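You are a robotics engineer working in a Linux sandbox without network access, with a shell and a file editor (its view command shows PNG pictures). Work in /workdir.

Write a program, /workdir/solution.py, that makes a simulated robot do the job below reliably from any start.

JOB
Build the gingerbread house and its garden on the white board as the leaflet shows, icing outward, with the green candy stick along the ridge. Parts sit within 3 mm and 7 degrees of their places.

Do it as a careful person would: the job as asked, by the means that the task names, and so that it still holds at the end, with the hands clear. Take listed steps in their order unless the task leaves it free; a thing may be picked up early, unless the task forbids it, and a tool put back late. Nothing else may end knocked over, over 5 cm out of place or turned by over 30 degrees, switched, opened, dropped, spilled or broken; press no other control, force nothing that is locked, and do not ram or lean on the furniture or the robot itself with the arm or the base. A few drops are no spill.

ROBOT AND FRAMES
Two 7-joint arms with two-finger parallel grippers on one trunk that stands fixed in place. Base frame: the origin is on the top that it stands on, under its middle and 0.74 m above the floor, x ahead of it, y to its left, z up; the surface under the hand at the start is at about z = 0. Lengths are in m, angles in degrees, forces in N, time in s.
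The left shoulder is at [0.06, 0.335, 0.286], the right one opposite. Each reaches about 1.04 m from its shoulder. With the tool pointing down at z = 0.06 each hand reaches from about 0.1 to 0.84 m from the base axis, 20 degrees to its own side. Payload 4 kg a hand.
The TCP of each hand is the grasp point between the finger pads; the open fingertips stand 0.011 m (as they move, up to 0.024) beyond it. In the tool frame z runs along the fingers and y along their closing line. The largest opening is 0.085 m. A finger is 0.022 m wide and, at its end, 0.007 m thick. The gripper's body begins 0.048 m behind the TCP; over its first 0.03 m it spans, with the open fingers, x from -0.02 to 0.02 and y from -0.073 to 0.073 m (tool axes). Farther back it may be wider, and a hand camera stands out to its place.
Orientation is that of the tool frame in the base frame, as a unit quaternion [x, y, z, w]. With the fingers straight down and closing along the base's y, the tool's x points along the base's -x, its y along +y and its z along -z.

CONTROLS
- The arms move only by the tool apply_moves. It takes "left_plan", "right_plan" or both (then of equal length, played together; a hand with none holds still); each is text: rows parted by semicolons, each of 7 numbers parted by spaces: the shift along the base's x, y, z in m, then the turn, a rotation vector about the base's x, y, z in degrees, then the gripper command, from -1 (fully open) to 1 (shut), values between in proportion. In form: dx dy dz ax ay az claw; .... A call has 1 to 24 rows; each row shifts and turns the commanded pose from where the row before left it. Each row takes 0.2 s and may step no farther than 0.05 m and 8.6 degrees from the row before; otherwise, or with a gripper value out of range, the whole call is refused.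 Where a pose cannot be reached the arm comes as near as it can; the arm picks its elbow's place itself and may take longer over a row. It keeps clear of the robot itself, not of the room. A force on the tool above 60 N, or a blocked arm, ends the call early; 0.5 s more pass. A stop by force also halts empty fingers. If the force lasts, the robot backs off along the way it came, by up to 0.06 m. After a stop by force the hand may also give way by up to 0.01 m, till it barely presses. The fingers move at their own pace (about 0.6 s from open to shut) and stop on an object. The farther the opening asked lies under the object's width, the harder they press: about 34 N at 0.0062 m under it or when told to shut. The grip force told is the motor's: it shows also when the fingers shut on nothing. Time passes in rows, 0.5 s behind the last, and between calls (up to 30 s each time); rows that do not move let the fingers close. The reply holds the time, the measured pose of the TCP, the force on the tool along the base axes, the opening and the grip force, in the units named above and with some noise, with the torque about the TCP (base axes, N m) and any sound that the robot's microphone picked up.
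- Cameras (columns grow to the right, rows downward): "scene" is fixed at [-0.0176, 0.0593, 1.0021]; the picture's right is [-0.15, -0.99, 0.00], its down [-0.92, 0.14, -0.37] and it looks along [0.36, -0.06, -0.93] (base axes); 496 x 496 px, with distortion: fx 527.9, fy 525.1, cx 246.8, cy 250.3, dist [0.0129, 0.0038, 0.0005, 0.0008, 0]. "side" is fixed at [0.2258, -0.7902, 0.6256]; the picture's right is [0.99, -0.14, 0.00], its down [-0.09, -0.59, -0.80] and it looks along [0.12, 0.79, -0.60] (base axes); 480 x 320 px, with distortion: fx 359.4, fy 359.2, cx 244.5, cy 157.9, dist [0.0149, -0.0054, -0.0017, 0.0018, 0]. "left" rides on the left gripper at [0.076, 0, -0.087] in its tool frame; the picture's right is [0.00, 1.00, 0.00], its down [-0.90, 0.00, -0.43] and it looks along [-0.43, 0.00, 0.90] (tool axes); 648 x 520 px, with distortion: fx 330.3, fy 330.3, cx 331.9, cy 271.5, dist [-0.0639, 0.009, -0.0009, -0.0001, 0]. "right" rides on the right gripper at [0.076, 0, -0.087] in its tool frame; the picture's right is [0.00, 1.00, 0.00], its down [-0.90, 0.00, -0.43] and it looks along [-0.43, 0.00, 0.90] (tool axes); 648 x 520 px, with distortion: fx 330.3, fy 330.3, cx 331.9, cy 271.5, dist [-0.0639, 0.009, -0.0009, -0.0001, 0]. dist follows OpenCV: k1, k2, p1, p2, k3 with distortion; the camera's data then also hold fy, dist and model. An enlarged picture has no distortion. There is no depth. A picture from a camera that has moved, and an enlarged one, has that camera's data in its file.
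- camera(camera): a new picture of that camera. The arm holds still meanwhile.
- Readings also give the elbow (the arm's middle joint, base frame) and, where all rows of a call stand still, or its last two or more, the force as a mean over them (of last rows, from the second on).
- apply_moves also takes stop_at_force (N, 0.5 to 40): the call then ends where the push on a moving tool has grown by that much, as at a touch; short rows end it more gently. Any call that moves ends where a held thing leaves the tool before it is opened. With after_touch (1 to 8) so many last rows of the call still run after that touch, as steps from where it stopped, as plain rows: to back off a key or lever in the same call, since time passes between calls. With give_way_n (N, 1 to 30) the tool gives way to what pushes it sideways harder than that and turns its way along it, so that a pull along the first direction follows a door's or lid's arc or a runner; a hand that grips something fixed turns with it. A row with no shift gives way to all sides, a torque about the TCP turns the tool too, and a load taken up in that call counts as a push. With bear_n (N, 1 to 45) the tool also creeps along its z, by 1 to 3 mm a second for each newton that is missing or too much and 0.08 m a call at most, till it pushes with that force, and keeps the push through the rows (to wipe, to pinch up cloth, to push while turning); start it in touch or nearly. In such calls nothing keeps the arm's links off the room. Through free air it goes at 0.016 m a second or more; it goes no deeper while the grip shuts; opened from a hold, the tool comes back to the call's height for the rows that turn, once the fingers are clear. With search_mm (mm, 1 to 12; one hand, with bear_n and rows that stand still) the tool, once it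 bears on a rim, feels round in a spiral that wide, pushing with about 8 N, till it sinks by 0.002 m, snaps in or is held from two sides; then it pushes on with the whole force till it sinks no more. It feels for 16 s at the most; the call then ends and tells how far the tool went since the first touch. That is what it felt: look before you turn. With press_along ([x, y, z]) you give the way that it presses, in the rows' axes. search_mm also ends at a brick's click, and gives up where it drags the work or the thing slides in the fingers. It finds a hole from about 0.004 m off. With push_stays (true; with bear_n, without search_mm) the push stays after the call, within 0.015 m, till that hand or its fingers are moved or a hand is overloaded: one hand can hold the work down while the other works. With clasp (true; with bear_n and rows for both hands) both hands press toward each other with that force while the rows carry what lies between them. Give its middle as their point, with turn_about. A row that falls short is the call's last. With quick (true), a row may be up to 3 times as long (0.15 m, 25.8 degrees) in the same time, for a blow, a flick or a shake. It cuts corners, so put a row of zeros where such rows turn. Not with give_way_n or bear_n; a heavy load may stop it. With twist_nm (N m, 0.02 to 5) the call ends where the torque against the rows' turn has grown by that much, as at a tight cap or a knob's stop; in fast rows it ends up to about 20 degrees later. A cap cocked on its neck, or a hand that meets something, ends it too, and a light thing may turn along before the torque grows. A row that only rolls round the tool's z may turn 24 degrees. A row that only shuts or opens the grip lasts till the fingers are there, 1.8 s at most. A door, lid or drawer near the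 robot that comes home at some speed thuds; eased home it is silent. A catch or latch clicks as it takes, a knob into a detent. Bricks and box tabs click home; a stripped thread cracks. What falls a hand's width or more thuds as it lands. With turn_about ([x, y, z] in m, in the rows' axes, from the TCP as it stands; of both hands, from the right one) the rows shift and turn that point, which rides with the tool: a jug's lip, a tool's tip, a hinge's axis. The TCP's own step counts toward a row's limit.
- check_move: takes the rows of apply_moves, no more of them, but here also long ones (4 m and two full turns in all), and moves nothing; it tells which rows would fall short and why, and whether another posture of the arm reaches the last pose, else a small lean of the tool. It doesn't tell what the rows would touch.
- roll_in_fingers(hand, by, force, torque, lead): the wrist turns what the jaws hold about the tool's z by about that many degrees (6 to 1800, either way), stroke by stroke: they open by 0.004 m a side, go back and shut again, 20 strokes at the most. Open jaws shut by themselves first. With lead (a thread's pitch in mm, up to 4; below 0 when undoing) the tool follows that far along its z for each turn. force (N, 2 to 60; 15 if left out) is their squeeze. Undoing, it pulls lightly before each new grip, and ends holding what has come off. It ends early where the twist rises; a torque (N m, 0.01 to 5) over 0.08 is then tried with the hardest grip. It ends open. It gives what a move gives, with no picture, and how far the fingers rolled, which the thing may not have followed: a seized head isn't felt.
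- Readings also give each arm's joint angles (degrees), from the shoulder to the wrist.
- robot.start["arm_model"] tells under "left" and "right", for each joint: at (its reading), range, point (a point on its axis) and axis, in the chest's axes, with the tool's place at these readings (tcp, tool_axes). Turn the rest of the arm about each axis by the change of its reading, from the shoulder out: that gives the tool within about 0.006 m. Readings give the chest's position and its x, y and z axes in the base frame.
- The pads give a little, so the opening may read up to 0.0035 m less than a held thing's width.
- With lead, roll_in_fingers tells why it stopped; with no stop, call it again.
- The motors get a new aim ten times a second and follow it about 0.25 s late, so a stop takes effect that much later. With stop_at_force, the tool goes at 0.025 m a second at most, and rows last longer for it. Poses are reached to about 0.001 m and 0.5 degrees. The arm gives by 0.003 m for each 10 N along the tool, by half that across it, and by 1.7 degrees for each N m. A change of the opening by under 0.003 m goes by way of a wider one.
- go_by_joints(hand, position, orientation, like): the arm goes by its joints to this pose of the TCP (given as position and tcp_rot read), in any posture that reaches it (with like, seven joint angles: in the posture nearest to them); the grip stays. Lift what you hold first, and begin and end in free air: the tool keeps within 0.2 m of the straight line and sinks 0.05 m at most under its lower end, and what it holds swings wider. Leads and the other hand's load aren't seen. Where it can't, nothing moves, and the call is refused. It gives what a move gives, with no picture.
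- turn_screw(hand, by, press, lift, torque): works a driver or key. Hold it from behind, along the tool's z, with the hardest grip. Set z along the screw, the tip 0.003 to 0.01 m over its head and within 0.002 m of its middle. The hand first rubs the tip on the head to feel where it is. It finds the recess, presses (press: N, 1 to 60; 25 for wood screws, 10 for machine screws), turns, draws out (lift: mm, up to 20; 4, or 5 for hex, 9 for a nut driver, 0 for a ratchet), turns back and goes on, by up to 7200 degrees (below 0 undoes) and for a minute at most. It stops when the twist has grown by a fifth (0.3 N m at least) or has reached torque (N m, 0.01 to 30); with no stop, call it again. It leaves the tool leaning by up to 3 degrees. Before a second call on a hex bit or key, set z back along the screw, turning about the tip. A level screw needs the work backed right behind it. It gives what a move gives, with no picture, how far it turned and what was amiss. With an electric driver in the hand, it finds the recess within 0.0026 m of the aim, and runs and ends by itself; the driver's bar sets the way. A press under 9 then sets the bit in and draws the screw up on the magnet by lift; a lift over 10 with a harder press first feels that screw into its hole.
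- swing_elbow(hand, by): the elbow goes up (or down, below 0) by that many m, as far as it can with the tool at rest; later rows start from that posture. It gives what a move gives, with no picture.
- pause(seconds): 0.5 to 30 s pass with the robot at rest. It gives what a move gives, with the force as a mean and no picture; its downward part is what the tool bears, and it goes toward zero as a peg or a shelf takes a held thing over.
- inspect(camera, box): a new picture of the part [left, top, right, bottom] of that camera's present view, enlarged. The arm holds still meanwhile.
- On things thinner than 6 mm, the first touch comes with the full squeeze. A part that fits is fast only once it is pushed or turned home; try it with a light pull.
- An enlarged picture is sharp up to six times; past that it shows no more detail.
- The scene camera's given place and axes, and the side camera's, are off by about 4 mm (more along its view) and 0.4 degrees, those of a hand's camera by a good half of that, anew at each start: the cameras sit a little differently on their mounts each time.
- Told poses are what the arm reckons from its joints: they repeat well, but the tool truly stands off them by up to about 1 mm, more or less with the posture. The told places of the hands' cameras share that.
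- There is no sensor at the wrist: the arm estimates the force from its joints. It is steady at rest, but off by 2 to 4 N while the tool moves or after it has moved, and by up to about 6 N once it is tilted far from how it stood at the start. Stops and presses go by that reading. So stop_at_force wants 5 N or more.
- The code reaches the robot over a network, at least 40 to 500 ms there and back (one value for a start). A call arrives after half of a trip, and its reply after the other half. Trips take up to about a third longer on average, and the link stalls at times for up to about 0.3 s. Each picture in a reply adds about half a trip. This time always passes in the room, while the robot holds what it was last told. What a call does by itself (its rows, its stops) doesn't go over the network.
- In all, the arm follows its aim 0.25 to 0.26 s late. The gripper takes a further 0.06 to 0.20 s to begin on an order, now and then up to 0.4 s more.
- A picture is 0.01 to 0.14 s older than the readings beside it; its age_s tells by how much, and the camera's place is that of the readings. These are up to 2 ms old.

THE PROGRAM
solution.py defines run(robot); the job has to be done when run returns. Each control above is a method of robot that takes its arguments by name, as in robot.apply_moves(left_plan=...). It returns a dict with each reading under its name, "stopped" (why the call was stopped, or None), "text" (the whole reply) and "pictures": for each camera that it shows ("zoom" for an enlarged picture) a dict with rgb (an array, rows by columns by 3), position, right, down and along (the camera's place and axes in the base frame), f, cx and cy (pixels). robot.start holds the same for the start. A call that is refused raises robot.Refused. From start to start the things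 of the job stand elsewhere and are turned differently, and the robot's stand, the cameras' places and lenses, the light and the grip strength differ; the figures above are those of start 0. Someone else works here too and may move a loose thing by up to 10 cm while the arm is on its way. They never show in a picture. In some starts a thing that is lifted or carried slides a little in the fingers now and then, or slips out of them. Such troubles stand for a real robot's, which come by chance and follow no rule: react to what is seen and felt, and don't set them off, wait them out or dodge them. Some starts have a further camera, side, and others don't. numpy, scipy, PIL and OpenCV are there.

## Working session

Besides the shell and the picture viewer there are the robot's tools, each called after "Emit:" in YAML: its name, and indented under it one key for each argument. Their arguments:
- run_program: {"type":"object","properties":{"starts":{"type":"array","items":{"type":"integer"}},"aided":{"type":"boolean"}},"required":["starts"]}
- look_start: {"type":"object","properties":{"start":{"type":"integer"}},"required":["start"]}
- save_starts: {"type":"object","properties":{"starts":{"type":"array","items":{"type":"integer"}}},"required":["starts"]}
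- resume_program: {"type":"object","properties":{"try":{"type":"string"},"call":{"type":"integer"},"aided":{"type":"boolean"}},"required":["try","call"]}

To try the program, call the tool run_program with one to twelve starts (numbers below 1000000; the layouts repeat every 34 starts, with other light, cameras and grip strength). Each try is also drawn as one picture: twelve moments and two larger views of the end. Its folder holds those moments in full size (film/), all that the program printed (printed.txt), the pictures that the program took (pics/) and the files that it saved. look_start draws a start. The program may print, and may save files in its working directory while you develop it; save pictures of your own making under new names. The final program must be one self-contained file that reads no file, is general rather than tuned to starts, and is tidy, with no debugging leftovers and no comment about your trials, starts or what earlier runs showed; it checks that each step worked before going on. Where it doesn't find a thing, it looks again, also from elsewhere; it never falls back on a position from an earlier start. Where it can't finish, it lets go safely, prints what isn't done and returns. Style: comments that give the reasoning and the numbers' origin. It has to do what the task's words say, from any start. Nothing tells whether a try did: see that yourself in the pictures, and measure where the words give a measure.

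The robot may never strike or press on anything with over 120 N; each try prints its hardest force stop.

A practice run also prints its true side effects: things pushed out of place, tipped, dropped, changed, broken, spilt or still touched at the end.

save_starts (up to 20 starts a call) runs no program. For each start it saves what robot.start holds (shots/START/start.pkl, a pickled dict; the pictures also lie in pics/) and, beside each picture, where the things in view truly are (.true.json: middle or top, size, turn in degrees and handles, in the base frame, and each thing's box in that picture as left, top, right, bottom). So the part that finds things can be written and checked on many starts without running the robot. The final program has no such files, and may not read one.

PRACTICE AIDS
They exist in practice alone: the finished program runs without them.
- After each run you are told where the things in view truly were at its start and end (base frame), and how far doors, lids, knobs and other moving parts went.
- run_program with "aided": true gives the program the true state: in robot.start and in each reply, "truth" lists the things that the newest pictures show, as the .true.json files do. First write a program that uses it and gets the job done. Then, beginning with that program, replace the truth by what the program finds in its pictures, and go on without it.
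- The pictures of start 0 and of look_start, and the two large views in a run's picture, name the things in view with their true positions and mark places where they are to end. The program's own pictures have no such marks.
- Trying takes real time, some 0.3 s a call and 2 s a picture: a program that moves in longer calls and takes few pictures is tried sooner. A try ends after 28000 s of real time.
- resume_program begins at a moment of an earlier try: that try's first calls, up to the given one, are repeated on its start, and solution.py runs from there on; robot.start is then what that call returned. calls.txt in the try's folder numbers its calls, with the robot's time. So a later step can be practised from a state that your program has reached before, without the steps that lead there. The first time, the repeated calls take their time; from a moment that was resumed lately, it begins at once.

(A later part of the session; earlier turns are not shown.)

```bash
cd /workdir && cat src/i_hands.py src/j_survey.py
```

```text
# ---------------------------------------------------------------- moving and looking

FINE = (2.5, 1.2, 0.7, 0.5)  # the rounds of a fit that starts within some 3 mm
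COARSE = (8, 3, 1.5, 0.8, 0.5)  # and of one that starts within 15 mm


class Hands:
    """The robot's controls, with the room's model kept up to date."""

    def __init__(self, robot):
        self.robot, self.room = robot, Room(robot.start)
        self.scene, self.scene_error = None, np.eye(4)

    def call(self, control, **arguments):
        reply = getattr(self.robot, control)(**arguments)
        for arm in self.room.arms:
            if arm.name + "_position" in reply:
                arm.read(reply)
        return reply

    def watch(self, arm, alarmed):
        """Makes sure after a move that the arm still has its load. A light grip can read as none, so the camera decides."""
        part, before = arm.load, arm.load.local
        if arm.grip > 15 and part.kind not in LYING and 2 < arm.width < 2 * PLATE:
            part.flatten(arm.width - 0.25)
            arm.held_width = arm.width
        gone = arm.width < arm.held_width - 2.5
        if not gone and arm.grip < min(1.2, arm.held_grip / 2) + 0.8 * alarmed:
            gone = self.refit([self.look(arm)], gripped(part, 3, 3), 0) < 0.6
            part.local, arm.held_grip = before, 0.0
        if gone:
            part.lose()
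            arm.load = None
            raise Failed("it slipped out of the fingers")

    @staticmethod
    def plan(arm, poses):
        rows = [np.r_[step(a, b) * (0.001, 0.001, 0.001, 1, 1, 1), arm.claw] for a, b in zip(poses, poses[1:])]
        return {arm.name + "_plan": ";".join(" ".join(f"{value:.5f}" for value in row) for row in rows)}

    def play(self, arm, poses, **options):
        """Goes through the poses, a row each; tells why it stopped, if it did."""
        while len(poses) > 1:
            stopped = self.call("apply_moves", **self.plan(arm, poses[:25]), **options)["stopped"]
            alarmed = "left the tool" in (stopped or "")
            if arm.load:
                self.watch(arm, alarmed)
            if stopped and not alarmed:
                return stopped
            nearest = 1 + np.argmin([sum(apart(arm.T, T)) for T in poses[1:25]])
            poses = [arm.T] + poses[nearest:] if alarmed else poses[24:]
        return None

    def slide(self, arm, *targets, pace=20.0, **options):
        """Goes in straight lines, pace mm a row. Steps count from the measured pose, so errors don't add up."""
        poses = [arm.T]
        for target in targets:
            start, (distance, angle) = poses[-1], apart(poses[-1], target)
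            count = int(max(distance / pace, angle / 5)) + 1
            poses += [moved(start, step(start, target) * (k + 1) / count) for k in range(count)]
        return self.play(arm, poses, **options)

    def fingers(self, arm, opening):
        arm.claw = 1 - 2 * opening / 85
        self.play(arm, [arm.T, arm.T])

    def grip(self, arm, width, soft):
        """Closes on a thing this wide, and tells whether it is there. Candy is hard; gingerbread keeps a dent.

        The fingers press with about 5 N for each mm that they are sent under the thing's width, but that
        scatters by 3 N from one grip to the next. Sent under 6 mm they come with the full squeeze.
        """
        opening, gentle = arm.width, soft and width > 6.4
        for attempt in range(6):
            asked = max(width - 1.4 - 0.2 * attempt, 6.2) if gentle else max(width - 6, 0)
            if attempt:
                self.fingers(arm, opening)
            self.fingers(arm, asked)
            print(" grip", width, round(asked, 1), round(arm.width, 1), arm.grip)
            if arm.grip > 2.2 or not gentle:
                break
        if asked == 6.2 and arm.grip > 15:
            self.fingers(arm, 0)  # the plate is flattened now, and would fall out of that opening
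        return max(width - 3.5, 2) < arm.width < width + 2 and arm.grip > 1.5

    def back_off(self, arm):
        """Draws the open fingers straight back, slowly while they are beside the part."""
        self.slide(arm, arm.T @ shift(z=-10), arm.T @ shift(z=-BACK), pace=12)

    def reaches(self, arm, poses):
        """Asks the robot whether it can follow these poses from where it is."""
        chosen = [poses[k] for k in np.unique(np.linspace(0, len(poses) - 1, 25).round().astype(int))]
        try:
            return not self.call("check_move", **self.plan(arm, chosen)).get(f"{arm.name} hand would fall short")
        except self.robot.Refused:
            return False

    def by_joints(self, arm, goal):
        """In pieces of at most 50 degrees, so that the tool stays near the way that was found free."""
        for q in np.linspace(arm.q, goal, int(np.abs(goal - arm.q).max() / 50) + 2)[1:]:
            T = arm.chain.forward(q)[0][0]
            try:
                reply = self.call("go_by_joints", hand=arm.name, position=(T[:3, 3] / 1000).tolist(),
                                  orientation=Rotation.from_matrix(T[:3, :3]).as_quat().tolist(), like=q.tolist())
            except self.robot.Refused as refusal:
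                raise NoWay(f"the {arm.name} arm refused its way: {refusal}")
            if arm.load:
                self.watch(arm, bool(reply["stopped"]))
            if reply["stopped"]:
                raise Failed(f"the {arm.name} arm was stopped: {reply['stopped']}")

    def travel(self, arm, goal, opening=None):
        """Takes the arm to a posture on a free way. The other one is parked first, unless it holds something."""
        other = self.room.other(arm)
        if goal is not arm.parked and not other.load:
            self.park(other)
        if opening and opening < arm.width - 2:
            self.fingers(arm, opening)
        way = self.room.route(arm, arm.q, goal, arm.width, arm.load, self.room.furniture() + other.boxes(other.q))

        # Rows are much faster than go_by_joints. Each leg starts and ends slowly, so no corner is cut.
        postures = [arm.q]
        for a, b in zip(way, way[1:]):
            tools = arm.chain.forward(np.linspace(a, b, 21))[0]
            distance, angle = 20 * np.max([apart(*pair) for pair in zip(tools, tools[1:])], 0)
            count = int(1.3 * max(distance / 48, angle / 8.2)) + 2
            part = np.arange(1, count + 1) / count
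            postures += list(a + (part - 0.28 * np.sin(2 * np.pi * part) / (2 * np.pi))[:, None] * (b - a))
        poses = list(arm.chain.forward(np.array(postures))[0])
        if self.reaches(arm, poses):
            stopped = self.play(arm, poses)
            if stopped:
                raise Failed(f"the {arm.name} arm was stopped: {stopped}")
        else:
            for q in way[1:]:
                self.by_joints(arm, q)
        if not near(arm.T, poses[-1], 8, 3):
            raise Failed(f"the {arm.name} arm fell short")
        if opening and opening > arm.width + 1:
            self.fingers(arm, opening)

    def park(self, arm):
        if not near(arm.T, arm.chain.forward(arm.parked)[0][0], 20, 10):
            self.travel(arm, arm.parked)

    def look(self, source, box=None):
        """A picture from an arm's camera or from a named one; enlarged, if a box is given."""
        name = source if isinstance(source, str) else source.name
        reply = self.call("camera", camera=name) if box is None else self.call("inspect", camera=name, box=box)
        view = View(reply["pictures"][name if box is None else "zoom"], source)
        if view.arm:
            source.follow(view.T)
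            view.T, view.tool, view.width = view.T @ source.mount_error, source.T, source.width
        elif name == "scene":
            view.T = self.scene_error @ view.T
            self.scene = self.scene if box else view
        return view

    def closer(self, view, centre, radius):
        """An enlarged picture of a ball of this radius, by the camera that took the plain view."""
        seen = apply(inv(view.T), centre)
        half = np.minimum(view.f * radius / seen[2] * view.size / view.size[1], view.size / 2)
        middle = np.clip(view.pixels(seen), half, view.size - half)
        return self.look(view.source, [int(value) for value in np.r_[middle - half, middle + half]])

    def visit(self, arms, points, distance, tilts=(0, 15, 30), **wishes):
        """A picture of the points from the camera of one of these arms."""
        options = [(cost, arm, q) for arm in arms
                   for cost, q in self.room.viewpoints(arm, points, distance, tilts, **wishes)[:3]]
        for _, arm, q in sorted(options, key=lambda option: option[0]):
            try:
                self.travel(arm, q)
                return self.look(arm)
            except NoWay as trouble:
                print(trouble)
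        raise NoWay("no arm finds a place to look from")

    def fit(self, views, loose, widths, shaky=(), sigma=()):
        """Fits things to the views and leaves them where they fit best.

        loose lists a thing, a frame on its base, and how far it may shift along and turn about that
        frame's axes (sigmas). The shaky views share an error of their pose, of about sigma; that is fitted
        too, by the finger pads in them.
        """
        things, known = [thing for thing, _, _ in loose], self.room.known()
        tracked = things + [t for t in known if t.base in things and t not in things]
        rest = [t for t in known if t not in tracked]
        before = [thing.local for thing in things]
        grippers = [[(shape(v.width), v.tool) for shape in (finger_pads, finger_bodies)] if v.arm else [] for v in views]
        for view, bodies in zip(views, grippers):
            bodies += [(gripper_shape(arm.width), arm.T) for arm in self.room.arms if arm.load and arm is not view.arm]

        def scene(x, k):
            for i, (thing, frame, _) in enumerate(loose):
                thing.local = frame @ small(x[6 * i:6 * i + 6]) @ inv(frame) @ before[i]
            seen = inv(views[k].T @ small(x[-6:]) if views[k] in shaky else views[k].T)
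            bodies = [(t.shape, t.T) for t in tracked] + grippers[k] + [(t.shape, t.T) for t in rest]
            return [(shape, seen @ T) for shape, T in bodies] + [(self.room.backdrop, seen)]

        sigmas = np.maximum(np.concatenate([s for _, _, s in loose] + [sigma]), 1e-3)
        fit = Fit(views, scene, len(tracked) + bool(shaky), sigmas, widths)
        scene(fit.x, 0)
        fit.of = {thing: fit.support(k) for k, thing in enumerate(tracked)}
        for view in shaky:
            view.T = view.T @ small(fit.x[-6:])
        return fit

    def refit(self, views, loose, least, widths=FINE, **options):
        """Fits one thing and tells how well the pictures support it. Under least, it is left as it was."""
        thing, before = loose[0], loose[0].local
        share, length = self.fit(views, [loose], widths, **options).of[thing]
        support = share * min(length / 25, 1)  # a few stray millimetres of edge prove nothing
        print("  refit", thing.kind, round(share, 2), round(length), step(before, thing.local).round(1))
        if support < least:
            thing.local = before
        return support
# ---------------------------------------------------------------- finding the things

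def standing(thing, spread):
    """A thing on the table, for fit: it may be off by spread mm. The arm errs by 0.5 mm and 0.1 degrees."""
    return thing, thing.local, (spread, spread, 0.6, 0.1, 0.1, spread / 4)


def adrift(part, distance, angle):
    """A part that may be off in any direction."""
    return part, part.local @ shift(*part.shape.middle), (distance,) * 3 + (angle,) * 3


def slotted(part):
    """A part in a slot or hole: 0.5 mm of play lets it shift and lean a little."""
    if part.kind in LYING and abs(part.T[2, 2]) < 0.7:  # nothing holds the stick lengthwise on the ridge
        return part, part.local @ shift(*part.shape.middle), (0.5, 0.5, 2.0, 0.5, 0.5, 0)
    if part.kind in LYING:
        return part, part.local, (0.4, 0.4, 0.2, 2.0, 2.0, 8.0 * (part.kind == "cane"))
    return part, part.local, (0.4, 0.4, 0.5 if part.kind == "roof" else 0.1, 1.0, 0.1, 0.5)


def gripped(part, distance, angle):
    """A part between the pads: it can slide along them and turn about their closing line. Held by its
    narrow or round sides, it can also rock."""
    closing, rocking = np.abs(part.local[1, :3]), 3.0 if part.base.held_width > 20 else 0.15
    return (part, pose(part.local[:3, :3], (0, 0, 15)),
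            np.r_[0.15 + distance * (1 - closing), rocking + angle * closing])


def outline_points(thing):
    """A dozen points on a thing, to tell how much of it is in sight."""
    corners = thing.shape.corners
    return apply(thing.T, corners[np.linspace(0, len(corners) - 1, 12).astype(int)])


OBLIQUE = (-45, -30, -15, 45, 60, 75)  # tilts of the hand that give a view from 30 to 60 degrees off the vertical


class Survey(Hands):

    def search(self, view):
        pole = [(vec(-15 - 0.14 * z, 0, z), 70 if z < 120 else 25) for z in range(40, 700, 15)]
        return Search(view, pole + [s for arm in self.room.arms if arm is not view.arm for s in arm.spheres()])

    def spot(self, search, thing, last=None):
        """Puts the thing where it fits the picture best, and tells how well; 1 is enough to be sure of it.

        If its last pose is given, it is looked for within the 10 cm by which someone may have moved it.
        """
        leaflet, found = thing.kind == "leaflet", [(0.0, thing.T)]

        def allowed(places):
            yaw = np.radians(places[:, 2])
            normals = np.c_[0.866 * np.sin(yaw), -0.866 * np.cos(yaw), np.full(len(yaw), 0.5)]
            seen = (unit(search.view.T[:3, 3] - places * (1, 1, 0)) * normals).sum(1) > (0.45 if leaflet else -1)
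            if last is None:
                return seen
            return seen & (np.linalg.norm(places[:, :2] - last[:2, 3], axis=1) < 140) & (np.cos(yaw - np.radians(yaw_of(last))) > 0.3)

        for score, place in search.best(probes_for(thing, self.room.on(thing)), 30 if leaflet else 20, 5, allowed):
            thing.put(flat(*place, REST_HEIGHT[thing.kind]))
            support = self.fit([search.view], [standing(thing, 20)], (5, 5, 3, 2, 1)).support()[0]
            found.append((score + 0.5 * support if leaflet else (score + 2 * support) / 2.3, thing.T))
        merit, T = max(found, key=lambda item: item[0])
        thing.put(T)
        return merit

    def overviews(self, distance):
        """Pictures of the table, for as long as more are wanted: the scene camera's, then the hands' from above."""
        for arm in sorted(self.room.arms, key=lambda arm: arm.T[2, 3]):
            if arm.T[2, 3] < 220 and self.reaches(arm, [arm.T, shift(z=70) @ arm.T]):
                self.slide(arm, shift(z=70) @ arm.T)
            self.park(arm)
        yield self.look("scene")
        for x, y in ((420, 0), (300, 350), (300, -350), (120, 150), (120, -150)):
            try:
                yield self.visit(self.room.arms, vec((x, y, 0)), distance, without=self.room.known())
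            except NoWay as trouble:
                print(trouble)

    def find_furniture(self):
        room, away = self.room, flat(5000, 0, 0)
        for kind in ("board", "large rack", "small rack", "leaflet"):
            room.things[kind] = thing = Thing(kind, away)
            room.parts += [Thing(part, T, thing, rack_seat(kind, part, T)) for part, T in RACK_PLACES.get(kind, [])]
        best = {thing: (0.0, away) for thing in room.things.values()}
        for view in self.overviews(560):
            search = self.search(view)
            for thing in sorted(best, key=lambda thing: best[thing][0] < 1):
                if best[thing][0] < 1:
                    best[thing] = max(best[thing], (self.spot(search, thing), thing.T), key=lambda item: item[0])
                    thing.put(best[thing][1])
                    print("found", thing.kind, round(best[thing][0], 2), thing.T[:2, 3].round(), round(yaw_of(thing.T)))
                if best[thing][0] >= 1:
                    search.cover([thing] + room.on(thing))
            if min(merit for merit, _ in best.values()) >= 1:
                return
        for thing, (merit, _) in best.items():
            if merit < 0.6:
                raise Failed(f"the {thing.kind} can't be found")

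    def examine(self, arms, base):
        """Measures the board or a rack from close above. From afar, it looks much the same from both ends."""
        for _ in range(3):
            view, tries = self.visit(arms, base.T[None, :3, 3], 300, without=self.room.parts), []
            for T in spun(base.T, 2):
                base.put(T)
                tries.append((self.fit([view], [standing(base, 10)], (8, 5, 3) + FINE).support()[0], base.T))
            print("examine", base.kind, [round(m, 2) for m, _ in tries])
            support, T = max(tries, key=lambda item: item[0])
            base.put(T)
            if support > 0.65:
                return view
            self.spot(self.search(view), base)
        raise Failed(f"the {base.kind} can't be made out")

    def survey(self):
        room = self.room
        rise = {arm: max(380 - arm.T[2, 3], 0) for arm in room.arms}
        plans = [self.plan(arm, [shift(z=z) @ arm.T for z in np.linspace(0, rise[arm], 6)]) for arm in room.arms]
        self.call("apply_moves", **plans[0], **plans[1])
        self.find_furniture()
        room.unknown = []

        # Each hand looks at the board and at the nearer rack, which also tells how its camera sits.
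        board, racks = room.things["board"], [room.things["large rack"], room.things["small rack"]]
        if sum(np.linalg.norm(a.chain.shoulder - r.T[:3, 3]) - np.linalg.norm(a.chain.shoulder - o.T[:3, 3])
               for a, r, o in zip(room.arms, racks, racks[::-1])) > 0:
            racks.reverse()
        for arm, rack in zip(room.arms, racks):
            views = [self.examine([arm], base) for base in (board, rack)]
            # A hand's camera sits about 2 mm and 0.25 degrees off its told place.
            fit = self.fit(views, [standing(board, 5), standing(rack, 5)], (5, 3) + FINE, views, (2, 2, 2, 0.3, 0.3, 0.3))
            arm.mount_error = small(fit.x[-6:])
            print("calibrated", arm.name, fit.x[-6:].round(2), np.round([fit.of[board][0], fit.of[rack][0]], 2))
        # What the hands have measured shows the scene camera's error, which is twice that.
        loose = [standing(base, 1) for base in [board] + racks] + [standing(room.things["leaflet"], 15)]
        told = self.scene.T
        fit = self.fit([self.scene], loose, (8, 5, 3, 2, 1), [self.scene], (5, 5, 8, 0.5, 0.5, 0.5))
        self.scene_error = self.scene.T @ inv(told)
        print("scene", fit.x[-6:].round(1), [round(fit.of[t][0], 2) for t in room.things.values()], fit.x[[0, 1, 6, 7, 12, 13, 18, 19]].round(1))
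        lollipop = Thing("lollipop", np.eye(4))
        lollipop.lose()
        room.parts.append(lollipop)
        self.find_lollipop(lollipop, next(self.overviews(0)))

    def look_over(self):
        """Clears the scene camera's view, and finds again whatever of the board, racks and leaflet was moved."""
        search, strays = self.search(next(self.overviews(0))), []
        for thing in self.room.things.values():
            old = thing.T
            staying = self.fit([search.view], [standing(thing, 4)], COARSE[1:-1]).support()[0]
            self.spot(search, thing, old)
            support = self.fit([search.view], [standing(thing, 1)], COARSE[2:-1]).support()[0]
            print("over", thing.kind, round(staying, 2), round(support, 2), np.round(apart(old, thing.T)))
            if support > staying - 0.03 and not near(old, thing.T, *((25, 8) if thing.kind == "leaflet" else (9, 3))):
                strays.append(thing)
            else:
                thing.put(old)
        for thing in strays:
            if thing.kind != "leaflet":
                view = self.visit(self.room.arms, thing.T[None, :3, 3], 300, without=self.room.parts)
                self.refit([view], standing(thing, 8), 0.6, COARSE)

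    def locate(self, base, view):
        """Measures the board or a rack anew in a hand's view; the arms' errors differ by 3 mm between postures."""
        if self.refit([view], standing(base, 3), 0.7, COARSE) < 0.7:
            raise Failed(f"the {base.kind} isn't where it was")

    def align(self, view, base):
        """Corrects the view's pose by the board or rack in it, so that it can be used together with others."""
        before = base.local
        self.refit([view], (base, before, (2.5, 2.5, 2, 0.3, 0.3, 0.6)), 0.6, COARSE)
        correction, base.local = before @ inv(base.local), before
        view.T, view.tool = correction @ view.T, correction @ view.tool
        return view

    def find_lollipop(self, part, view):
        """Finds the yellow head, on the table or on a rack, and then the white stick that leaves it."""
        search = self.search(view)
        for pixel, area in search.blobs("yellow")[:3]:
            base = next((t for t in self.room.things.values() if t.kind != "leaflet" and
                         (np.abs(apply(inv(t.T), view.on_level(pixel, t.T[2, 3] + 13))[:2]) < t.shape.corners.max(0)[:2]).all()), None)
            head = view.on_level(pixel, 13 + (base.T[2, 3] if base else 0))
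            if not 0.1 < area / (np.pi * (13 * view.f / apply(inv(view.T), head)[2]) ** 2) < 1.6:
                continue
            if view.f / apply(inv(view.T), head)[2] < 1:
                return self.find_lollipop(part, self.closer(view, head, 110))
            poses = [shift(*head) @ turn(z=yaw) @ turn(y=-tilt) @ shift(z=-67)
                     for tilt in (81, 180) for yaw in range(0, 360, 3)]
            stick = grid([0], [0], range(2, 50, 3))
            along = np.array([apply(T, stick) for T in poses])
            sideways = unit(np.cross(along[:, -1] - along[:, 0], along[:, 0] - view.T[:3, 3]))[:, None]
            light = [np.log(view.colours(view.project(along + d * sideways))[..., 2] + 8) for d in (0, -6, 6)]
            ridge = (light[0] - np.maximum(light[1], light[2])).clip(-0.1, 0.3).mean(1)
            part.put(poses[ridge.argmax()])
            fit = self.fit([view], [(part, shift(*head), (3, 3, 1, 2, 2, 3))], (3, 1.5, 0.8, 0.5))
            print("lollipop", head.round(), ridge.max().round(2), part.T[:3, 2].round(2), fit.x.round(1), np.round(fit.of[part], 2))
            if fit.of[part][0] > 0.5:
                part.lost = False
                return True
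        return False

    def find(self, part):
        if part.kind == "lollipop":
            for view in self.overviews(450):
                if self.find_lollipop(part, view):
                    return
        self.fit([self.closer(self.scene, part.T[:3, 3] * (1, 1, 0), 250)], [standing(self.room.things["board"], 0.01)], (1,))
        raise NoWay("it can't be found")
```

```bash
cd /workdir && cat src/k_job.py; cat dev.py; cat t6.py; cat mock.py
```

```text
# ---------------------------------------------------------------- the job

class Job(Survey):

    def take(self, part, stop):
        """Grips the part where it stands or lies, or in the other hand, and frees it."""
        arm, grasp, holder = stop.arm, stop.grasp, part.base if part.base in self.room.arms else None
        if not holder:
            part.put(stop.T, part.base)
        self.travel(arm, stop.before, grasp.opening(True))
        view = self.look(arm)
        if part.base and not holder:
            self.locate(part.base, view)
        seated = part.seat and part.base and (part.kind in LYING or any(near(part.local, T, 1.5, 3) for T in part.seat.poses))
        least = 0.25 if seated else 0.55  # gingerbread hardly stands out from a rack's wood
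        if self.refit([view], slotted(part) if seated else adrift(part, 2, 1), least, FINE if seated else COARSE) < least:
            if not holder:
                part.lose()
            raise Failed("it isn't where it was")
        target = part.T @ grasp.T
        if not near(arm.T @ shift(z=BACK), target, 12, 12):
            raise Failed("it lies differently than it seemed from afar")
        stopped = (self.slide(arm, target @ shift(z=8 - BACK), target @ shift(z=-6), pace=5, stop_at_force=10)
                   or self.slide(arm, target, pace=3, stop_at_force=10))
        print(" at", step(arm.T, target).round(1))
        if stopped or not near(arm.T, target, 3, 2.5):
            self.back_off(arm)
            raise Failed(f"the fingers didn't get there: {stopped}")
        if not self.grip(arm, part.thickness if grasp.width == 2 * PLATE else grasp.width, part.kind not in LYING):
            closed = arm.width
            self.fingers(arm, grasp.opening(True))
            self.back_off(arm)
            raise Failed(f"the fingers closed to {closed:.1f} mm")

        # The pads square the part and centre it.
        out, error = self.room.way_out(part.seat), step(inv(grasp.T), inv(arm.T) @ part.T)
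        part.local, part.base, part.seat = moved(inv(grasp.T), error * (1, 0, 1, 0, 1, 0)), arm, None
        arm.load, arm.held_width, arm.held_grip = part, arm.width, arm.grip
        part.done, part.slid, part.false_alarms = False, not seated, 0
        if holder:
            holder.load = None
            self.fingers(holder, holder.held_width + 8)
            self.back_off(holder)
        elif self.slide(arm, shift(*out) @ arm.T, pace=5, stop_at_force=20):
            arm.load = None
            part.lose()
            self.fingers(arm, grasp.opening(False))
            self.back_off(arm)
            raise Failed("it doesn't come free")

    def still_held(self, arm, view, allowed):
        """Whether the hand's own camera shows the part in the fingers as expected, within allowed mm.

        It sees the part edge on, or from above; that tells of a slide, but doesn't measure it.
        """
        part, before, candy = arm.load, arm.load.local, arm.load.kind in LYING
        support, length = self.fit([view], [gripped(part, 1, 2.5 if candy else 1)], FINE).of[part]
        pads = shift(z=15)
        distance, angle = apart(pads, part.local @ inv(before) @ pads)
        allowed += candy + part.false_alarms
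        part.local = before
        part.slid = length > 20 and (support < 0.6 - 0.2 * part.false_alarms or distance > allowed
                                     or angle > allowed * (4 if candy or arm.held_width > 20 else 1.3))
        print(" held", round(support, 2), round(length), round(distance, 1), round(angle, 1), part.slid)
        return not part.slid

    def measure_load(self, arm):
        """Holds the part up to the scene camera, which measures it from the side against a finger."""
        part, before = arm.load, arm.load.local
        for q in self.room.showings(arm, self.scene)[:30:10]:
            self.travel(arm, q)
            own = self.look(arm)
            side = self.closer(self.scene, apply(part.T, part.shape.middle), part.shape.radius + 35)
            side.arm, side.tool, side.width = arm, arm.T, arm.width
            fingers = self.fit([side], [], COARSE, [side], (5, 5, 3, 0.05, 0.05, 0.2)).support()
            print("  fingers", np.round(fingers, 2))
            for _ in range(2):
                self.refit([side, own], gripped(part, 5, 8), 0, COARSE[:3])
            if fingers[0] > 0.6 and self.refit([side, own], gripped(part, 1, 1), 0, FINE, shaky=[side],
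                                               sigma=(1, 1, 2, 0, 0, 0.2)) > 0.75:
                middle = shift(*part.shape.middle)
                part.slid, part.false_alarms = False, (part.false_alarms + 1) * near(before @ middle, part.local @ middle, 1.5, 3)
                print(" measured", step(before @ shift(*part.shape.middle), part.local @ shift(*part.shape.middle)).round(1))
                return
            part.local = before
        raise Failed("it can't be made out in the fingers")

    def insert(self, part, stop):
        """Lines the part up over its seat and lowers it home. Tells how many mm the hand had left to go."""
        arm, seat, frame = stop.arm, stop.seat, self.room.frame(stop.seat)
        way, home = frame[:3, :3] @ seat.way, frame @ stop.release @ stop.place @ inv(part.local)

        def over(height):
            return shift(*-height * way) @ home

        fingers = Solids(gripper_boxes(arm.width + 4))
        if (fingers.gaps(over(0) @ fingers.T, Solids(self.room.furniture()))[0] < -1.5
                or not near(arm.T, over(seat.depth + HOVER), 25, 25)):
            raise Failed("it has shifted too far in the fingers")
        # The arm stops within 1 mm of its aim; each of these steps takes out what the last one left.
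        for height in (9, 5.5, 2):
            stopped = self.slide(arm, over(seat.depth + height), pace=3, stop_at_force=7)
            if stopped or not near(arm.T, over(seat.depth + height), 3, 2.5):
                print("  early stop", height, stopped)
                break
        else:
            print("  line", step(arm.T, over(seat.depth + height)).round(1))
            self.slide(arm, over(-1), pace=2.5 if seat.depth < 30 else 4, stop_at_force=7)
            if part.kind in LYING and seat.depth > 10 and step(arm.T, over(0))[:3] @ way > 8:
                # Candy is gripped firmly enough to feel round for its hole.
                r = self.call("apply_moves", **self.plan(arm, [arm.T] * 3), bear_n=8, search_mm=4, press_along=way.tolist())
                print("  search", r["stopped"], r["text"].splitlines()[-1])
        print(" in", round(step(arm.T, over(0))[:3] @ way, 1), step(arm.T, over(0)).round(1))
        return step(arm.T, over(0))[:3] @ way

    def leave(self, part, stop):
        arm, seat, base = stop.arm, stop.seat, self.room.things.get(stop.seat.base)
        self.travel(arm, stop.before)
        view = self.look(arm)
        if base:
            self.locate(base, view)
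        if not self.still_held(arm, view, 1.6):
            raise Failed("it has slid in the fingers")
        left = self.insert(part, stop)
        # The grip is so light that a part which meets a rim slides in the fingers rather than stops the hand.
        home = left < 3 and self.still_held(arm, self.look(arm), 3.5)
        # Halfway down a cross slot it can't fall any more, and mostly drops home once it is let go.
        if not home and not (seat.depth > 50 and left < 35):
            out, part.slid = self.room.way_out(seat), True
            self.slide(arm, shift(*out - left * unit(out)) @ arm.T, pace=5)
            raise Failed("it didn't go in")
        arm.load, part.local, part.base, part.seat, part.slid = None, stop.place, base, seat, False
        self.fingers(arm, stop.grasp.opening(False))
        self.back_off(arm)
        self.verify(part, self.look(arm), home)

    def verify(self, part, view, went_home):
        """Makes sure that a part which was let go sits in its seat; from further sides, while that isn't clear."""
        place, base, middle = part.local, part.base, shift(*part.shape.middle)
        views = [self.align(view, base) if base else view]

        def sits():
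            """The job allows 3 mm and 7 degrees. Sideways the seat holds the part; there, more is an error of sight."""
            error = step(place @ middle, part.local @ middle)
            free = place[:3, 2] if part.kind == "stick" else part.seat.way
            print(" verify", len(views), error.round(1))
            return abs(error[:3] @ free) < 2.4 and np.linalg.norm(error[:3]) < 3.8 and np.linalg.norm(error[3:]) < 6

        least = 0.8 if base is self.room.things["board"] else 0.3  # gingerbread hardly stands out from a rack's wood
        if not (base and went_home and self.refit(views, slotted(part), least) > least and sits()):
            for _ in range(2):
                part.local, normal, last = place, part.T[:3, 0 if part.kind == "stick" else 1], views[-1].T[:3, 2]
                view = self.visit(self.room.arms, outline_points(part), 210, OBLIQUE + (0, 15, 30), without=[part],
                                  liking=lambda sight: (0.5 + 0.5 * np.abs(sight @ normal)) * (1 - (sight @ last).clip(0) ** 4))
                views.append(self.align(view, base) if base else view)
                tries = []
                for height in (0, 10, 30):
                    part.local = shift(*-part.seat.way * height) @ place
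                    tries.append((self.refit(views, adrift(part, 3, 4), 0, COARSE if tries else FINE), part.local))
                    if tries[-1][0] > 0.9:
                        break
                support, part.local = max(tries, key=lambda item: item[0])
                if support > 0.8:
                    break
            if support < 0.6:
                part.local = place
                part.lose()
                raise Failed("it isn't where it was let go")
        if sits():
            part.done = any(part.seat in seats for seats in STEPS)
            if part.kind not in LYING:
                part.local = place

    def install(self, seat, parts):
        """Fills the seat with one of the parts. After any trouble, it plans anew from what is then known."""
        room, surprised = self.room, False
        parts = [part for part in parts if not part.done]
        for _ in range(14):
            stop = None
            try:
                for arm in room.arms:
                    if arm.load and arm.load.slid:
                        self.measure_load(arm)
                if surprised or all(part.lost for part in parts):
                    self.look_over()
                if all(part.lost for part in parts):
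                    self.find(parts[0])
                cost, part, stops = room.choose([part for part in parts if not part.lost], seat)
                print("plan", seat.name, round(cost, 1), [(s.task, s.arm.name, s.seat and s.seat.name) for s in stops][1:],
                      stops[0].grasp.width, stops[0].grasp.T[:3, 2].round(2), apply(stops[0].grasp.T, vec(0, 0, 24)).round())
                parts, surprised = [part], False
                for stop in stops:
                    if stop.task == "take":
                        self.take(part, stop)
                    elif stop.task == "offer":
                        self.travel(stop.arm, stop.before)
                    elif stop.task == "leave":
                        self.leave(part, stop)
                    if stop.task == "leave" or part.slid:
                        break
                if part.done:
                    return True
            except Failed as trouble:
                print(f"!! {seat.name}: {trouble}")
                if isinstance(trouble, NoWay) and surprised:
                    return False
                surprised = not parts[0].slid
                if stop and surprised and not parts[0].lost:
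                    room.setbacks.append((stop.arm, stop.T @ stop.grasp.T))
        return False

    def review(self):
        """Looks at the whole board from two sides; later steps could have disturbed what was built before."""
        board, parts = self.room.things["board"], [part for part in self.room.parts if part.done]
        points, seen = np.array([apply(p.T, p.shape.middle) for p in parts]), {}
        for side in (1, -1):
            best = board.T[:3, :3] @ unit(vec(0.5 * side, 0.6, -1))
            view = self.visit(self.room.arms, points, 280, (-15, 0, 15, 30, 45, 60), without=parts,
                              liking=lambda sight: (sight @ best).clip(0) ** 3)
            self.locate(board, view)
            fit = self.fit([view], [standing(board, 0.5)], FINE[2:])
            for part in parts:
                share, length = fit.of[part]
                if length > 30 and share >= seen.get(part, (0, None))[0]:
                    seen[part] = share, view
            print("review", [(p.kind[:6], round(fit.of[p][0], 2), round(fit.of[p][1])) for p in parts])
        for part, (share, view) in seen.items():
            if share < 0.5:
                part.done = False
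                self.verify(part, view, True)

    def put_down(self, arm):
        """Leaves what the arm holds where it is safe: in an opening of a rack, or just over a free spot of the table."""
        room, part = self.room, arm.load
        held = [Grasp(inv(part.local), arm.held_width, 0)]
        seats = [seat for seat in room.spare_seats(part) if seat.base not in ("board", None)]
        for spot in room.free_spots(part):
            poses = [T @ pose(part.T[:3, :3], (0, 0, 0)) @ shift(*-part.shape.middle) for T in spun(spot, 8)]
            seats.append(Seat("the table", part.kind, [shift(z=-apply(T, part.shape.corners)[:, 2].min()) @ T for T in poses],
                              0, releases=[shift(z=2), shift(z=15)], base=None))
        for seat in seats:
            for _, (stop,) in sorted(room.placings(part, seat, seat.poses, held), key=lambda plan: plan[0])[:2]:
                try:
                    self.leave(part, stop)
                except Failed as trouble:
                    print(f"putting the {part.kind} down: {trouble}")
                if not arm.load:
                    return

    def open_seats(self):
        filled = [part.seat for part in self.room.parts if part.done]
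        return [left for seats in STEPS for left in [[seat for seat in seats if seat not in filled]] if left]

    def build(self):
        """Takes the leaflet's steps in their order; a step that fails ends the job, since later ones rest on it."""
        for _ in range(2):
            for seats in self.open_seats():
                for seat, parts in self.room.order(seats):
                    if not self.install(seat, parts):
                        return
            try:
                self.review()
            except Failed as trouble:
                print(f"checking the house: {trouble}")
            if not self.open_seats():
                return

    def clear(self):
        """Empties the hands and takes them away."""
        for arm in sorted(self.room.arms, key=lambda arm: arm.T[2, 3]):
            try:
                if arm.load:
                    self.put_down(arm)
                self.park(arm)
            except Failed as trouble:
                print(f"clearing the {arm.name} hand: {trouble}")


def run(robot):
    job = Job(robot)
    try:
        job.survey()
        job.build()
    except Failed as trouble:
        print(f"stopped: {trouble}")
    job.clear()
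    left = [seat.name for seats in job.open_seats() for seat in seats]
    print("not done: " + ", ".join(left) if left else "the house and its garden are built")
import glob,pickle,time,json,sys
for _f in sorted(glob.glob('/workdir/src/*.py')): exec(compile(open(_f).read(),_f,'exec'))
np.set_printoptions(precision=2,suppress=True,linewidth=200)
def overlay(fit,k=0,scale=2,flip=False):
    e=fit.edges[k]; im=cv2.resize(e.view.rgb[:,:,::-1].astype(np.uint8),None,fx=scale,fy=scale,interpolation=cv2.INTER_CUBIC)
    m,w=fit.matches[k]
    for p,ww,d in zip(e.pixels,w,e.distinct):
        c=((0,255,0) if ww>0.12 else (0,0,255)) if d else ((255,255,0) if ww>0.12 else (255,0,255))
        cv2.circle(im,tuple(np.round(((p+.5)*scale-.5)*16).astype(int)),int(8*scale),c,-1,cv2.LINE_AA,4)
    return np.ascontiguousarray(im[::-1,::-1]) if flip else im
def tool(st,h): return pose(Rotation.from_quat(st[h+'_tcp_rot']).as_matrix(),1000*np.array(st[h+'_position']))
from mont import mont
def start(s): return pickle.load(open(f'/workdir/shots/{s}/start.pkl','rb'))
def truth_list(s):
    out={}
    for f in glob.glob(f'/workdir/shots/{s}/pics/*.true.json'):
        for t in json.load(open(f))['things']: out[(t['name'],tuple(t['centre']))]=t
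    return list(out.values())
def truth(things):
    """poses of board, racks, lollipop"""
    by={}
    for t in things: by.setdefault(t['name'],[]).append(t)
    c=lambda t:1000*np.array(t['centre'])
    R={}
    if 'slotted house board' in by: t=by['slotted house board'][0]; R['board']=flat(*c(t)[:2],t['yaw'],20)
    for n,off in (('gingerbread door gable',(0,23)),('gingerbread window gable',(0,-23))):
        if n in by: t=by[n][0]; R['large rack']=flat(*c(t)[:2],t['yaw'],22)@shift(*off)
    for n,off in (('gingerbread door piece',(30,115)),('pointed tree half',(30,-69)),('tabbed tree half',(30,-23))):
        if n in by: t=by[n][0]; R['small rack']=flat(*c(t)[:2],t['yaw'],22)@shift(*off)
    if 'lollipop' in by: R['lolli']=by['lollipop'][0]
    return R
def lolli_pose(t):
    c=1000*np.array(t['centre'])
    if t['tilt']<30 or t['tilt']>150: return shift(*c)@turn(x=180)@shift(z=-40)
    a=np.radians(t['yaw']-90); z=vec(np.cos(a)*.988,np.sin(a)*.988,.156)
    return level(pose(np.c_[z,z,z],c-40*z))
def true_room(s):
    S=start(s); R=truth(truth_list(s)); room=Room(S); room.unknown=[]
    for k in ('board','large rack','small rack'): room.things[k]=Thing(k,R[k])
    room.things['leaflet']=Thing('leaflet',pickle.load(open('/workdir/leaflets.pkl','rb'))[s])
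    for k,pl in RACK_PLACES.items(): room.parts+=[Thing(n,T,room.things[k],rack_seat(k,n,T)) for n,T in pl]
    if 'lolli' in R: room.parts.append(Thing('lollipop',lolli_pose(R['lolli'])))
    for a in room.arms: a.q=a.parked.copy(); a.T=a.chain.forward(a.q)[0][0]
    return room
def sub(p,*pairs):
    p='/workdir/src/'+p; s=open(p).read()
    for a,b in pairs:
        assert s.count(a)==1,(p,s.count(a),a); s=s.replace(a,b)
    open(p,'w').write(s)
import types as _types
_m=_types.ModuleType('sol'); sys.modules['sol']=_m
for _c in (Room,Arm,Thing,Shape,View,Chain,Seat): setattr(_m,_c.__name__,_c)
def load_fit(run,n):
    room,views,loose,widths,k=pickle.load(open(glob.glob(f'/workdir/runs/{run:03d}_*/fits/{n:03d}.pkl')[0],'rb'))
    for v in views: v.rgb=v.rgb.astype(np.float32)
    H=Job.__new__(Job); H.room=room
    return H,views,loose,widths,k
def load_room(run,s,n):
    room,views,loose,widths,k=pickle.load(open(f'/workdir/runs/{run:03d}_start{s}/fits/{n:03d}.pkl','rb'))
    for v in views: v.rgb=v.rgb.astype(np.float32)
    for t in list(room.things.values())+room.parts: t.shape=SHAPES[t.kind]
    H=Job.__new__(Job); H.room=room
    return H,views,loose,widths,k
SEATS={s.name:s for g in STEPS for s in g}

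_named = {**{("shape", k): v for k, v in SHAPES.items()}, **{("seat", s.name): s for g in STEPS for s in g}}
def _load(path):
    p = pickle.Unpickler(open(path, "rb")); p.persistent_load = _named.get; return p.load()
View.__setstate__ = lambda v, d: v.__dict__.update(d, rgb=d["rgb"].astype(np.float32))
def rundir(run,s=None): return glob.glob(f'/workdir/runs/{run:03d}_start{"*" if s is None else s}')[0]
def lf(run,s,n):
    room,views,loose,widths,*rest=_load(f'{rundir(run,s)}/fits/{n:03d}.pkl')
    if not hasattr(room,'unknown'): room.unknown=[]
    if not hasattr(room,'backdrop'): room.backdrop=Room(start(s%34)).backdrop
    for t in list(room.things.values())+room.parts: t.shape=SHAPES[t.kind]
    H=Job.__new__(Job); H.room=room
    return H,views,loose,widths,rest
def ls(run,s,n):
    H=Job.__new__(Job); H.room,H.scene,H.scene_error,_=_load(f'{rundir(run,s)}/state/{n:03d}.pkl'); return H
from dev import *
def desc(st):
    g=st.grasp; z=g.T[:3,2]; return st.task[0]+st.arm.name[0].upper()+('x' if abs(g.T[0,1])>.5 else 'y')+'%d'%round(np.degrees(np.arccos(-z[2])))+('h' if g.width==26 else '')
def virtual(room,part,seat,stops):
    part.local=seat.poses[0]; part.base=room.things['board']; part.seat=seat; part.done=True
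    for a in room.arms: a.q=a.parked.copy()
    stops[-1].arm.q=stops[-1].after
if __name__=='__main__':
  for s in map(int,sys.argv[1:]) if len(sys.argv)>1 else range(34):
    room=true_room(s); board=room.things['board']; line=f'{s}:'; t=time.time()
    for step_ in STEPS:
        for seat,ps in room.order(step_):
            ps=[p for p in ps if not p.done]
            if not ps: line+=' none'; continue
            t1=time.time()
            try:
                c,part,stops=room.choose(ps,seat)
                line+=f' [{seat.name}:{c:.1f} '+','.join(desc(x) for x in stops)+' %.0fs]'%(time.time()-t1) if c>4.5 or len(stops)>4 or 'h' in desc(stops[-1]) or 'o' in [x.task[0] for x in stops] else ' .'
                virtual(room,part,seat,stops)
            except Failed as e:
                line+=f' !!{seat.name}(%.0fs)'%(time.time()-t1); ps[0].local=seat.poses[0]; ps[0].base=board; ps[0].seat=seat; ps[0].done=True
    print(line,'%.0fs'%(time.time()-t),flush=True)
"""kinematic stand-in for the robot: python mock.py start [event ...]; events: slide:N drop:N move:N (N = number of the grip)"""
import os,sys,types,shutil,time
import dev as D
from dev import np,cv2,Rotation,shift,turn,inv,apply,pose,vec,flat,unit
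def surface(shape):
    pts=[np.linspace(a,b,int(np.linalg.norm(a-b))+2) for a,b in shape.edges]
    if len(shape.faces)<70 or shape is D.SHAPES['roof']:
        loops=shape.faces[0][0]; g=D.grid(np.arange(-70,70,2.),np.arange(-10,110,2.))
        ins=np.array([cv2.pointPolygonTest(loops[0][:,[0,2]].astype(np.float32),tuple(p),False)>0 for p in g])
        pts+=[np.insert(g[ins],1,y,1) for y in (-3.3,3.3)]
    return np.vstack(pts)
SURF={k:surface(s) for k,s in D.SHAPES.items() if k not in D.REST_HEIGHT}
class Mock:
    class Refused(Exception): pass
    def __init__(s,n,events):
        s.start=D.start(n); s.w=D.true_room(n); s.events=events; s.clock=0; s.grips=0; s.rng=np.random.default_rng(n+int(os.environ.get('SEED',0))); s.timer=None
        for a in s.w.arms: a.read(s.start); a.grip=0
        s.arms={a.name:a for a in s.w.arms}; s.warned=set()
    def reply(s,stopped=None):
        r={'clock':s.clock,'stopped':stopped,'text':'','pictures':{}}
        for h,a in s.arms.items():
            r.update({h+'_position':a.T[:3,3]/1000,h+'_tcp_rot':Rotation.from_matrix(a.T[:3,:3]).as_quat(),h+'_joint angles':a.q,h+'_gripper_width':a.width/1000,h+'_ft_force':[0,0,0],h+'_grasp_force':a.grip})
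        return r
    def claw(s,a,c):
        w=85*(1-c)/2
        if a.load:
            if w>a.width:
                p=a.load; a.load=None; a.grip=0; a.width=w
                if p.base is a:
                    p.put(p.T)
                    for b in s.w.things.values():
                        if b.kind!='leaflet' and (np.abs(apply(inv(b.T)@p.T,p.shape.middle)[:2])<b.shape.corners.max(0)[:2]).all(): p.put(p.T,b)
                    for seat in D.SEATS.values():
                        if seat.kind==p.kind=='stick' and p.base is s.w.things['board'] and p.T[2,3]>100: p.local=shift(z=-4.5)@p.local
            return
        if w<a.width-.01:
            tip=D.finger_tip(w)
            for p in s.w.parts:
                x=apply(inv(a.T)@p.T,SURF[p.kind]); x=x[(abs(x[:,0])<11)&(x[:,2]<tip)&(x[:,2]>tip-37)&(abs(x[:,1])<a.width/2+.5)]
                if len(x) and np.ptp(x[:,1])>w:
                    a.load=p; a.width=np.ptp(x[:,1]); a.grip=7; p.put(a.T@shift(y=-(x[:,1].max()+x[:,1].min())/2)@inv(a.T)@p.T,a); s.grips+=1; s.timer=14; return
        a.width=w
    def event(s,a):
        p=a.load
        for e in s.events:
            k,n=e.split(':')[:2]
            if int(n)!=s.grips: continue
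            if k=='slide': p.put(shift(z=-7)@p.T,a)
            if k=='move':
                b=s.w.things[(e.split(':')+['board'])[2].replace('_',' ')]; b.local=shift(-50,20)@b.local@turn(z=12)
            if k=='drop':
                a.load=None; a.grip=0; a.width=85*(1-a.c)/2; c=apply(p.T,p.shape.middle); fixed=D.Solids(s.w.furniture(p)[1:]); own=D.Solids(p.boxes(np.eye(4)))
                for j in range(999):
                    T=flat(*(c[:2]+s.rng.normal(0,30+j,2)),s.rng.uniform(0,360))@(D.LYING[p.kind][s.rng.integers(len(D.LYING[p.kind]))] if p.kind in D.LYING else shift(z=3.3)@turn(x=s.rng.choice([90,-90]))@shift(*-p.shape.middle))
                    if own.gaps(T@own.T,fixed)[0]>8 and T[0,3]>130 and T[0,3]<520: break
                p.put(T); print('mock: dropped',p.kind,T[:3,3].round(),T[2,:3].round(1)); return 'lost'
    def apply_moves(s,**k):
        plans={h:np.array([r.split() for r in k[h+'_plan'].split(';')],float) for h in s.arms if h+'_plan' in k}
        for h,rows in plans.items():
            if len(rows)>24 or np.linalg.norm(rows[:,:3],axis=1).max()>.05 or np.linalg.norm(rows[:,3:6],axis=1).max()>8.6: raise s.Refused('row')
            a=s.arms[h]; qs=[]
            for r in rows:
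                a.T=D.moved(a.T,r[:6]*(1000,1000,1000,1,1,1)); q,ok=a.chain.refine(a.q[None],a.T[None],5); a.q=q[0]; a.c=r[6]; s.claw(a,r[6]); s.clock+=.2; qs.append(a.q)
                if a.load and s.timer is not None and r[:3].any():
                    s.timer-=1
                    if s.timer==0 and s.event(a): return s.reply('the held thing left')
            g=a.gaps(np.array(qs),D.Solids(s.w.furniture(*[p for p in s.w.parts if p is a.load or np.linalg.norm(apply(p.T,p.shape.middle)-a.T[:3,3])<p.shape.radius+25])),a.width).min()
            if g<-1.5: print('mock: collision',h,round(g,1),'at',round(s.clock))
        s.clock+=.7; return s.reply()
    def check_move(s,**k): return {'text':''}
    def picture(s,name,box=None):
        p=dict(s.start['pictures'][name]); p['dist']=None; size=vec(*p['rgb'].shape[1::-1])
        if name in s.arms:
            T=s.arms[name].T@D.HAND_CAMERA; p.update(position=T[:3,3]/1000,right=T[:3,0],down=T[:3,1],along=T[:3,2])
        if box:
            z=size[0]/(box[2]-box[0]); p.update(f=p['f']*z,cx=(p['cx']-box[0])*z,cy=(p['cy']-box[1])*z)
        q=dict(p,rgb=np.zeros((int(2*size[1]),int(2*size[0]),3),np.uint8),f=2*p['f'],cx=2*p['cx']+.5,cy=2*p['cy']+.5); v=D.View(q,name); E=inv(v.T)
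        bodies=[(t.shape,t.T) for t in s.w.known()]+[(s.w.backdrop,np.eye(4))]
        for a in s.w.arms: bodies+=[(D.finger_pads(a.width),a.T),(D.finger_bodies(a.width-.01),a.T)]
        for t in s.w.parts:
            if t.kind not in D.LYING:
                ice=D.Shape()
                for y in (-3.5,3.5)[:2 if 'tree' in t.kind or t.kind=='fence' else 1]:
                    for z in (12,22): ice.block((-10,y-.3,z+t.shape.middle[2]-17),(10,y+.3,z+t.shape.middle[2]-14),'white')
                bodies.append((ice.finish(),t.T))
        near,which,mat=D.render(v,[(sh,E@T) for sh,T in bodies])
        im=np.array([c[0] for c in D.COLOURS.values()],np.float32)[mat]
        gy,gx=np.gradient(near); n=np.dstack([gx*v.f,gy*v.f,near+1e-9]); im*=np.where(which<0,1,.85+.15*unit(n)@unit(vec(.5,.6,.6)))[...,None]
        for j,(sh,T) in enumerate(bodies):
            for m in sh.marks:
                k=np.zeros(which.shape,np.uint8); cv2.fillPoly(k,[np.round(np.clip(v.project(apply(T,m)),-9e3,9e3)*16).astype(np.int32)],1,shift=4); im[(k>0)&(which==j)]*=.4
        p['rgb']=np.clip(cv2.GaussianBlur(cv2.resize(im,None,fx=.5,fy=.5,interpolation=cv2.INTER_AREA),(0,0),.6)+s.rng.normal(0,1.5,p['rgb'].shape),0,255).astype(np.uint8); return p
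    def camera(s,camera): return {'pictures':{camera:s.picture(camera)},'text':''}
    def inspect(s,camera,box): return {'pictures':{'zoom':s.picture(camera,box)},'text':''}
if __name__=='__main__':
    n=int(sys.argv[1]); d=f'/workdir/runs/999_start{n}'; shutil.rmtree(d,ignore_errors=True); os.makedirs(d); os.chdir(d)
    R=Mock(n,sys.argv[2:]); M=types.ModuleType('solution'); exec(compile(open('/workdir/solution.py').read(),'solution.py','exec'),M.__dict__)
    if 'ONLY' in os.environ:
        keep=os.environ['ONLY'].split(','); M.STEPS[:]=[g for g in M.STEPS if any(k in s.name for s in g for k in keep)]
    M.run(R); B=R.w.things['board']; bad=[]
    for g in M.STEPS:
        for seat in g:
            e=min((D.apart(B.T@T@shift(*p.shape.middle),p.T@shift(*p.shape.middle))[0] for p in R.w.parts if p.kind==seat.kind for T in seat.poses))
            if e>2.5: bad.append((seat.name,round(e,1)))
    print('mock',n,'clock',round(R.clock),'bad',bad)
```

```bash
cd /workdir && cat t51.py; echo ------; cat t59.py; echo ------; cat t60.py; echo -----; cat lg.py; ls
```

```text
from dev import *
import re
from lg import calls
room=true_room(0)
b=room.things['board']
# finished house
for g in STEPS[:-1]:
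    for s in g:
        p=next(p for p in room.parts if p.kind==s.kind and not p.done); p.local,p.base,p.done=s.poses[0],b,True
fixed=Solids([bx for p in room.parts if p.done for bx in p.boxes()])
for name in ('left cane',):
    s=SEATS[name]; T=b.T@s.poses[0]
    for g in GRASPS['cane']:
        outs=np.array([shift(z=z)@T@g.T for z in np.linspace(0,37,20)])
        S=Solids(gripper_boxes(g.width)); a=S.gaps(outs[:,None]@S.T,fixed).min()
        backs=np.array([T@g.T@shift(z=-d) for d in np.linspace(0,60,20)])
        S=Solids(gripper_boxes(g.opening(False))); c=S.gaps(backs[:,None]@S.T,fixed).min()
        if min(a,c)>0: print(name,g.width,g.T[:3,2],g.T[:3,0],apply(g.T,vec(0,0,finger_tip(g.width))),round(g.cost,2),round(a,1),round(c,1))
------
from dev import *
import builtins,re
P=builtins.print
def quiet(*a,**k): pass
print=quiet
ims=[]
for run,ss in ((30,[102]+list(range(108,117))),):
  for s in ss:
    L=open(f'runs/{run:03d}_start{s}/out.txt').read().splitlines(); name=None
    for i,l in enumerate(L):
        m=re.search(r"plan ([a-z ]+) [\d.]+ (\[.*\)\]) (.*)",l)
        if m: name=m[1]
        if name=='door' and ' held' in l:
            n=int(re.search(r' f(\d+)',l)[1])
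            H,views,loose,widths,rest=lf(run,s,n); v=views[0]; part=loose[0][0]; b=H.room.things['board']
            if part.base.held_width<20: continue
            before=part.local; T0=part.T; out=[]
            for h in (0,5,10):
                part.local=before@shift(z=h)
                f=H.fit(views,[(part,part.local@shift(z=18),(.2,.6,3,3,.5,1))],FINE)
                d=inv(T0)@part.T
                out.append('%s %4.1f %.2f/%d'%((apply(d,vec(0,0,-10))-(0,0,-10)).round(1),step(np.eye(4),d)[3],*f.of[part]))
                if h==0: im=overlay(f,0,2.5)[330:830,640:1020].copy()
            cv2.putText(im,f'{s} {n}',(5,25),0,.9,(0,255,255),2); ims.append(im)
            P(s,n,'post' if ' in ' in L[i-1] else 'pre ',*out,(v.T[:3,2]@T0[:3,:3]).round(1)[1],sep=' | ')
mont(ims[:21],7,'/tmp/m.png',.55)
------
from dev import *
import builtins,re
P=builtins.print
def quiet(*a,**k): pass
print=quiet
for s in [102,108,111,112,113,115,116]:
    L=open(f'runs/030_start{s}/out.txt').read().splitlines(); name=None; k=-1
    for i,l in enumerate(L):
        m=re.search(r"plan ([a-z ]+) [\d.]+ (\[.*\)\]) (.*)",l)
        if m: name=m[1]
        if name and 'roof' in name and re.search(r'f\d+  in ',l):
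            k+=1; n=int(re.search(r' f(\d+)',l)[1])+1
            H,views,loose,widths,rest=lf(30,s,n); v=views[0]; part=loose[0][0]; b=H.room.things['board']; seat=SEATS[name]
            H.fit(views,[standing(b,3)],COARSE); out=[]
            def gap(): return (apply(seat.releases[k]@seat.poses[0],vec(0,0,36.7))-apply(inv(b.T)@part.T,vec(0,0,36.7)))@seat.way
            out.append(gap())
            f=H.fit(views,[(part,pose(part.local[:3,:3],(0,0,15)),(1,.3,1,2,1,1))],FINE); out.append(gap())
            P(s,name,k,l.split('in ')[1].split()[0],np.round(out,1),f.x.round(1),np.round(f.of[part],2))
-----
import sys,re,glob
def calls(run,s):
    t=open(f'/workdir/runs/{run:03d}_start{s}/log.txt').read()
    out={}
    for m in re.finditer(r'^(\d+) (\w+) (\{.*?)\n -> (.*?)(?=^\d+ \w+ \{|\Z)',t,re.S|re.M):
        out[int(m[1])]=(m[2],m[3],m[4])
    return out
if __name__=='__main__':
    c=calls(int(sys.argv[1]),int(sys.argv[2])); pat=sys.argv[3]
    for a in sys.argv[4:]:
        lo,_,hi=a.partition('-')
        for n in range(int(lo),int(hi or lo)+1):
            k,args,text=c[n]
            print(n,k,' | '.join(l.replace('left_','l ').replace('right_','r ') for l in text.splitlines() if re.search(pat,l) or not re.match(r'(left|right|chest|clock)',l)))
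__pycache__
bak
build.sh
dev.py
e1.py
gw.py
hooks.py
leaflets.pkl
lg.py
m2.py
m3.py
m4.py
meas.py
mock.py
mont.py
o1.txt
o2.txt
pics
rb.py
runs
shots
solution.py
src
start0
strips.py
t1.py
t10.py
t11.py
t12.py
t13.py
t14.py
t15.py
t16.py
t17.py
t2.py
t20.py
t21.py
t22.py
t3.py
t30.py
t31.py
t4.py
t40.py
t41.py
t42.py
t43.py
t5.py
t50.py
t51.py
t52.py
t53.py
t54.py
t55.py
t56.py
t57.py
t58.py
t59.py
t6.py
t60.py
t7.py
t8.py
t9.py
v
v1.png
```

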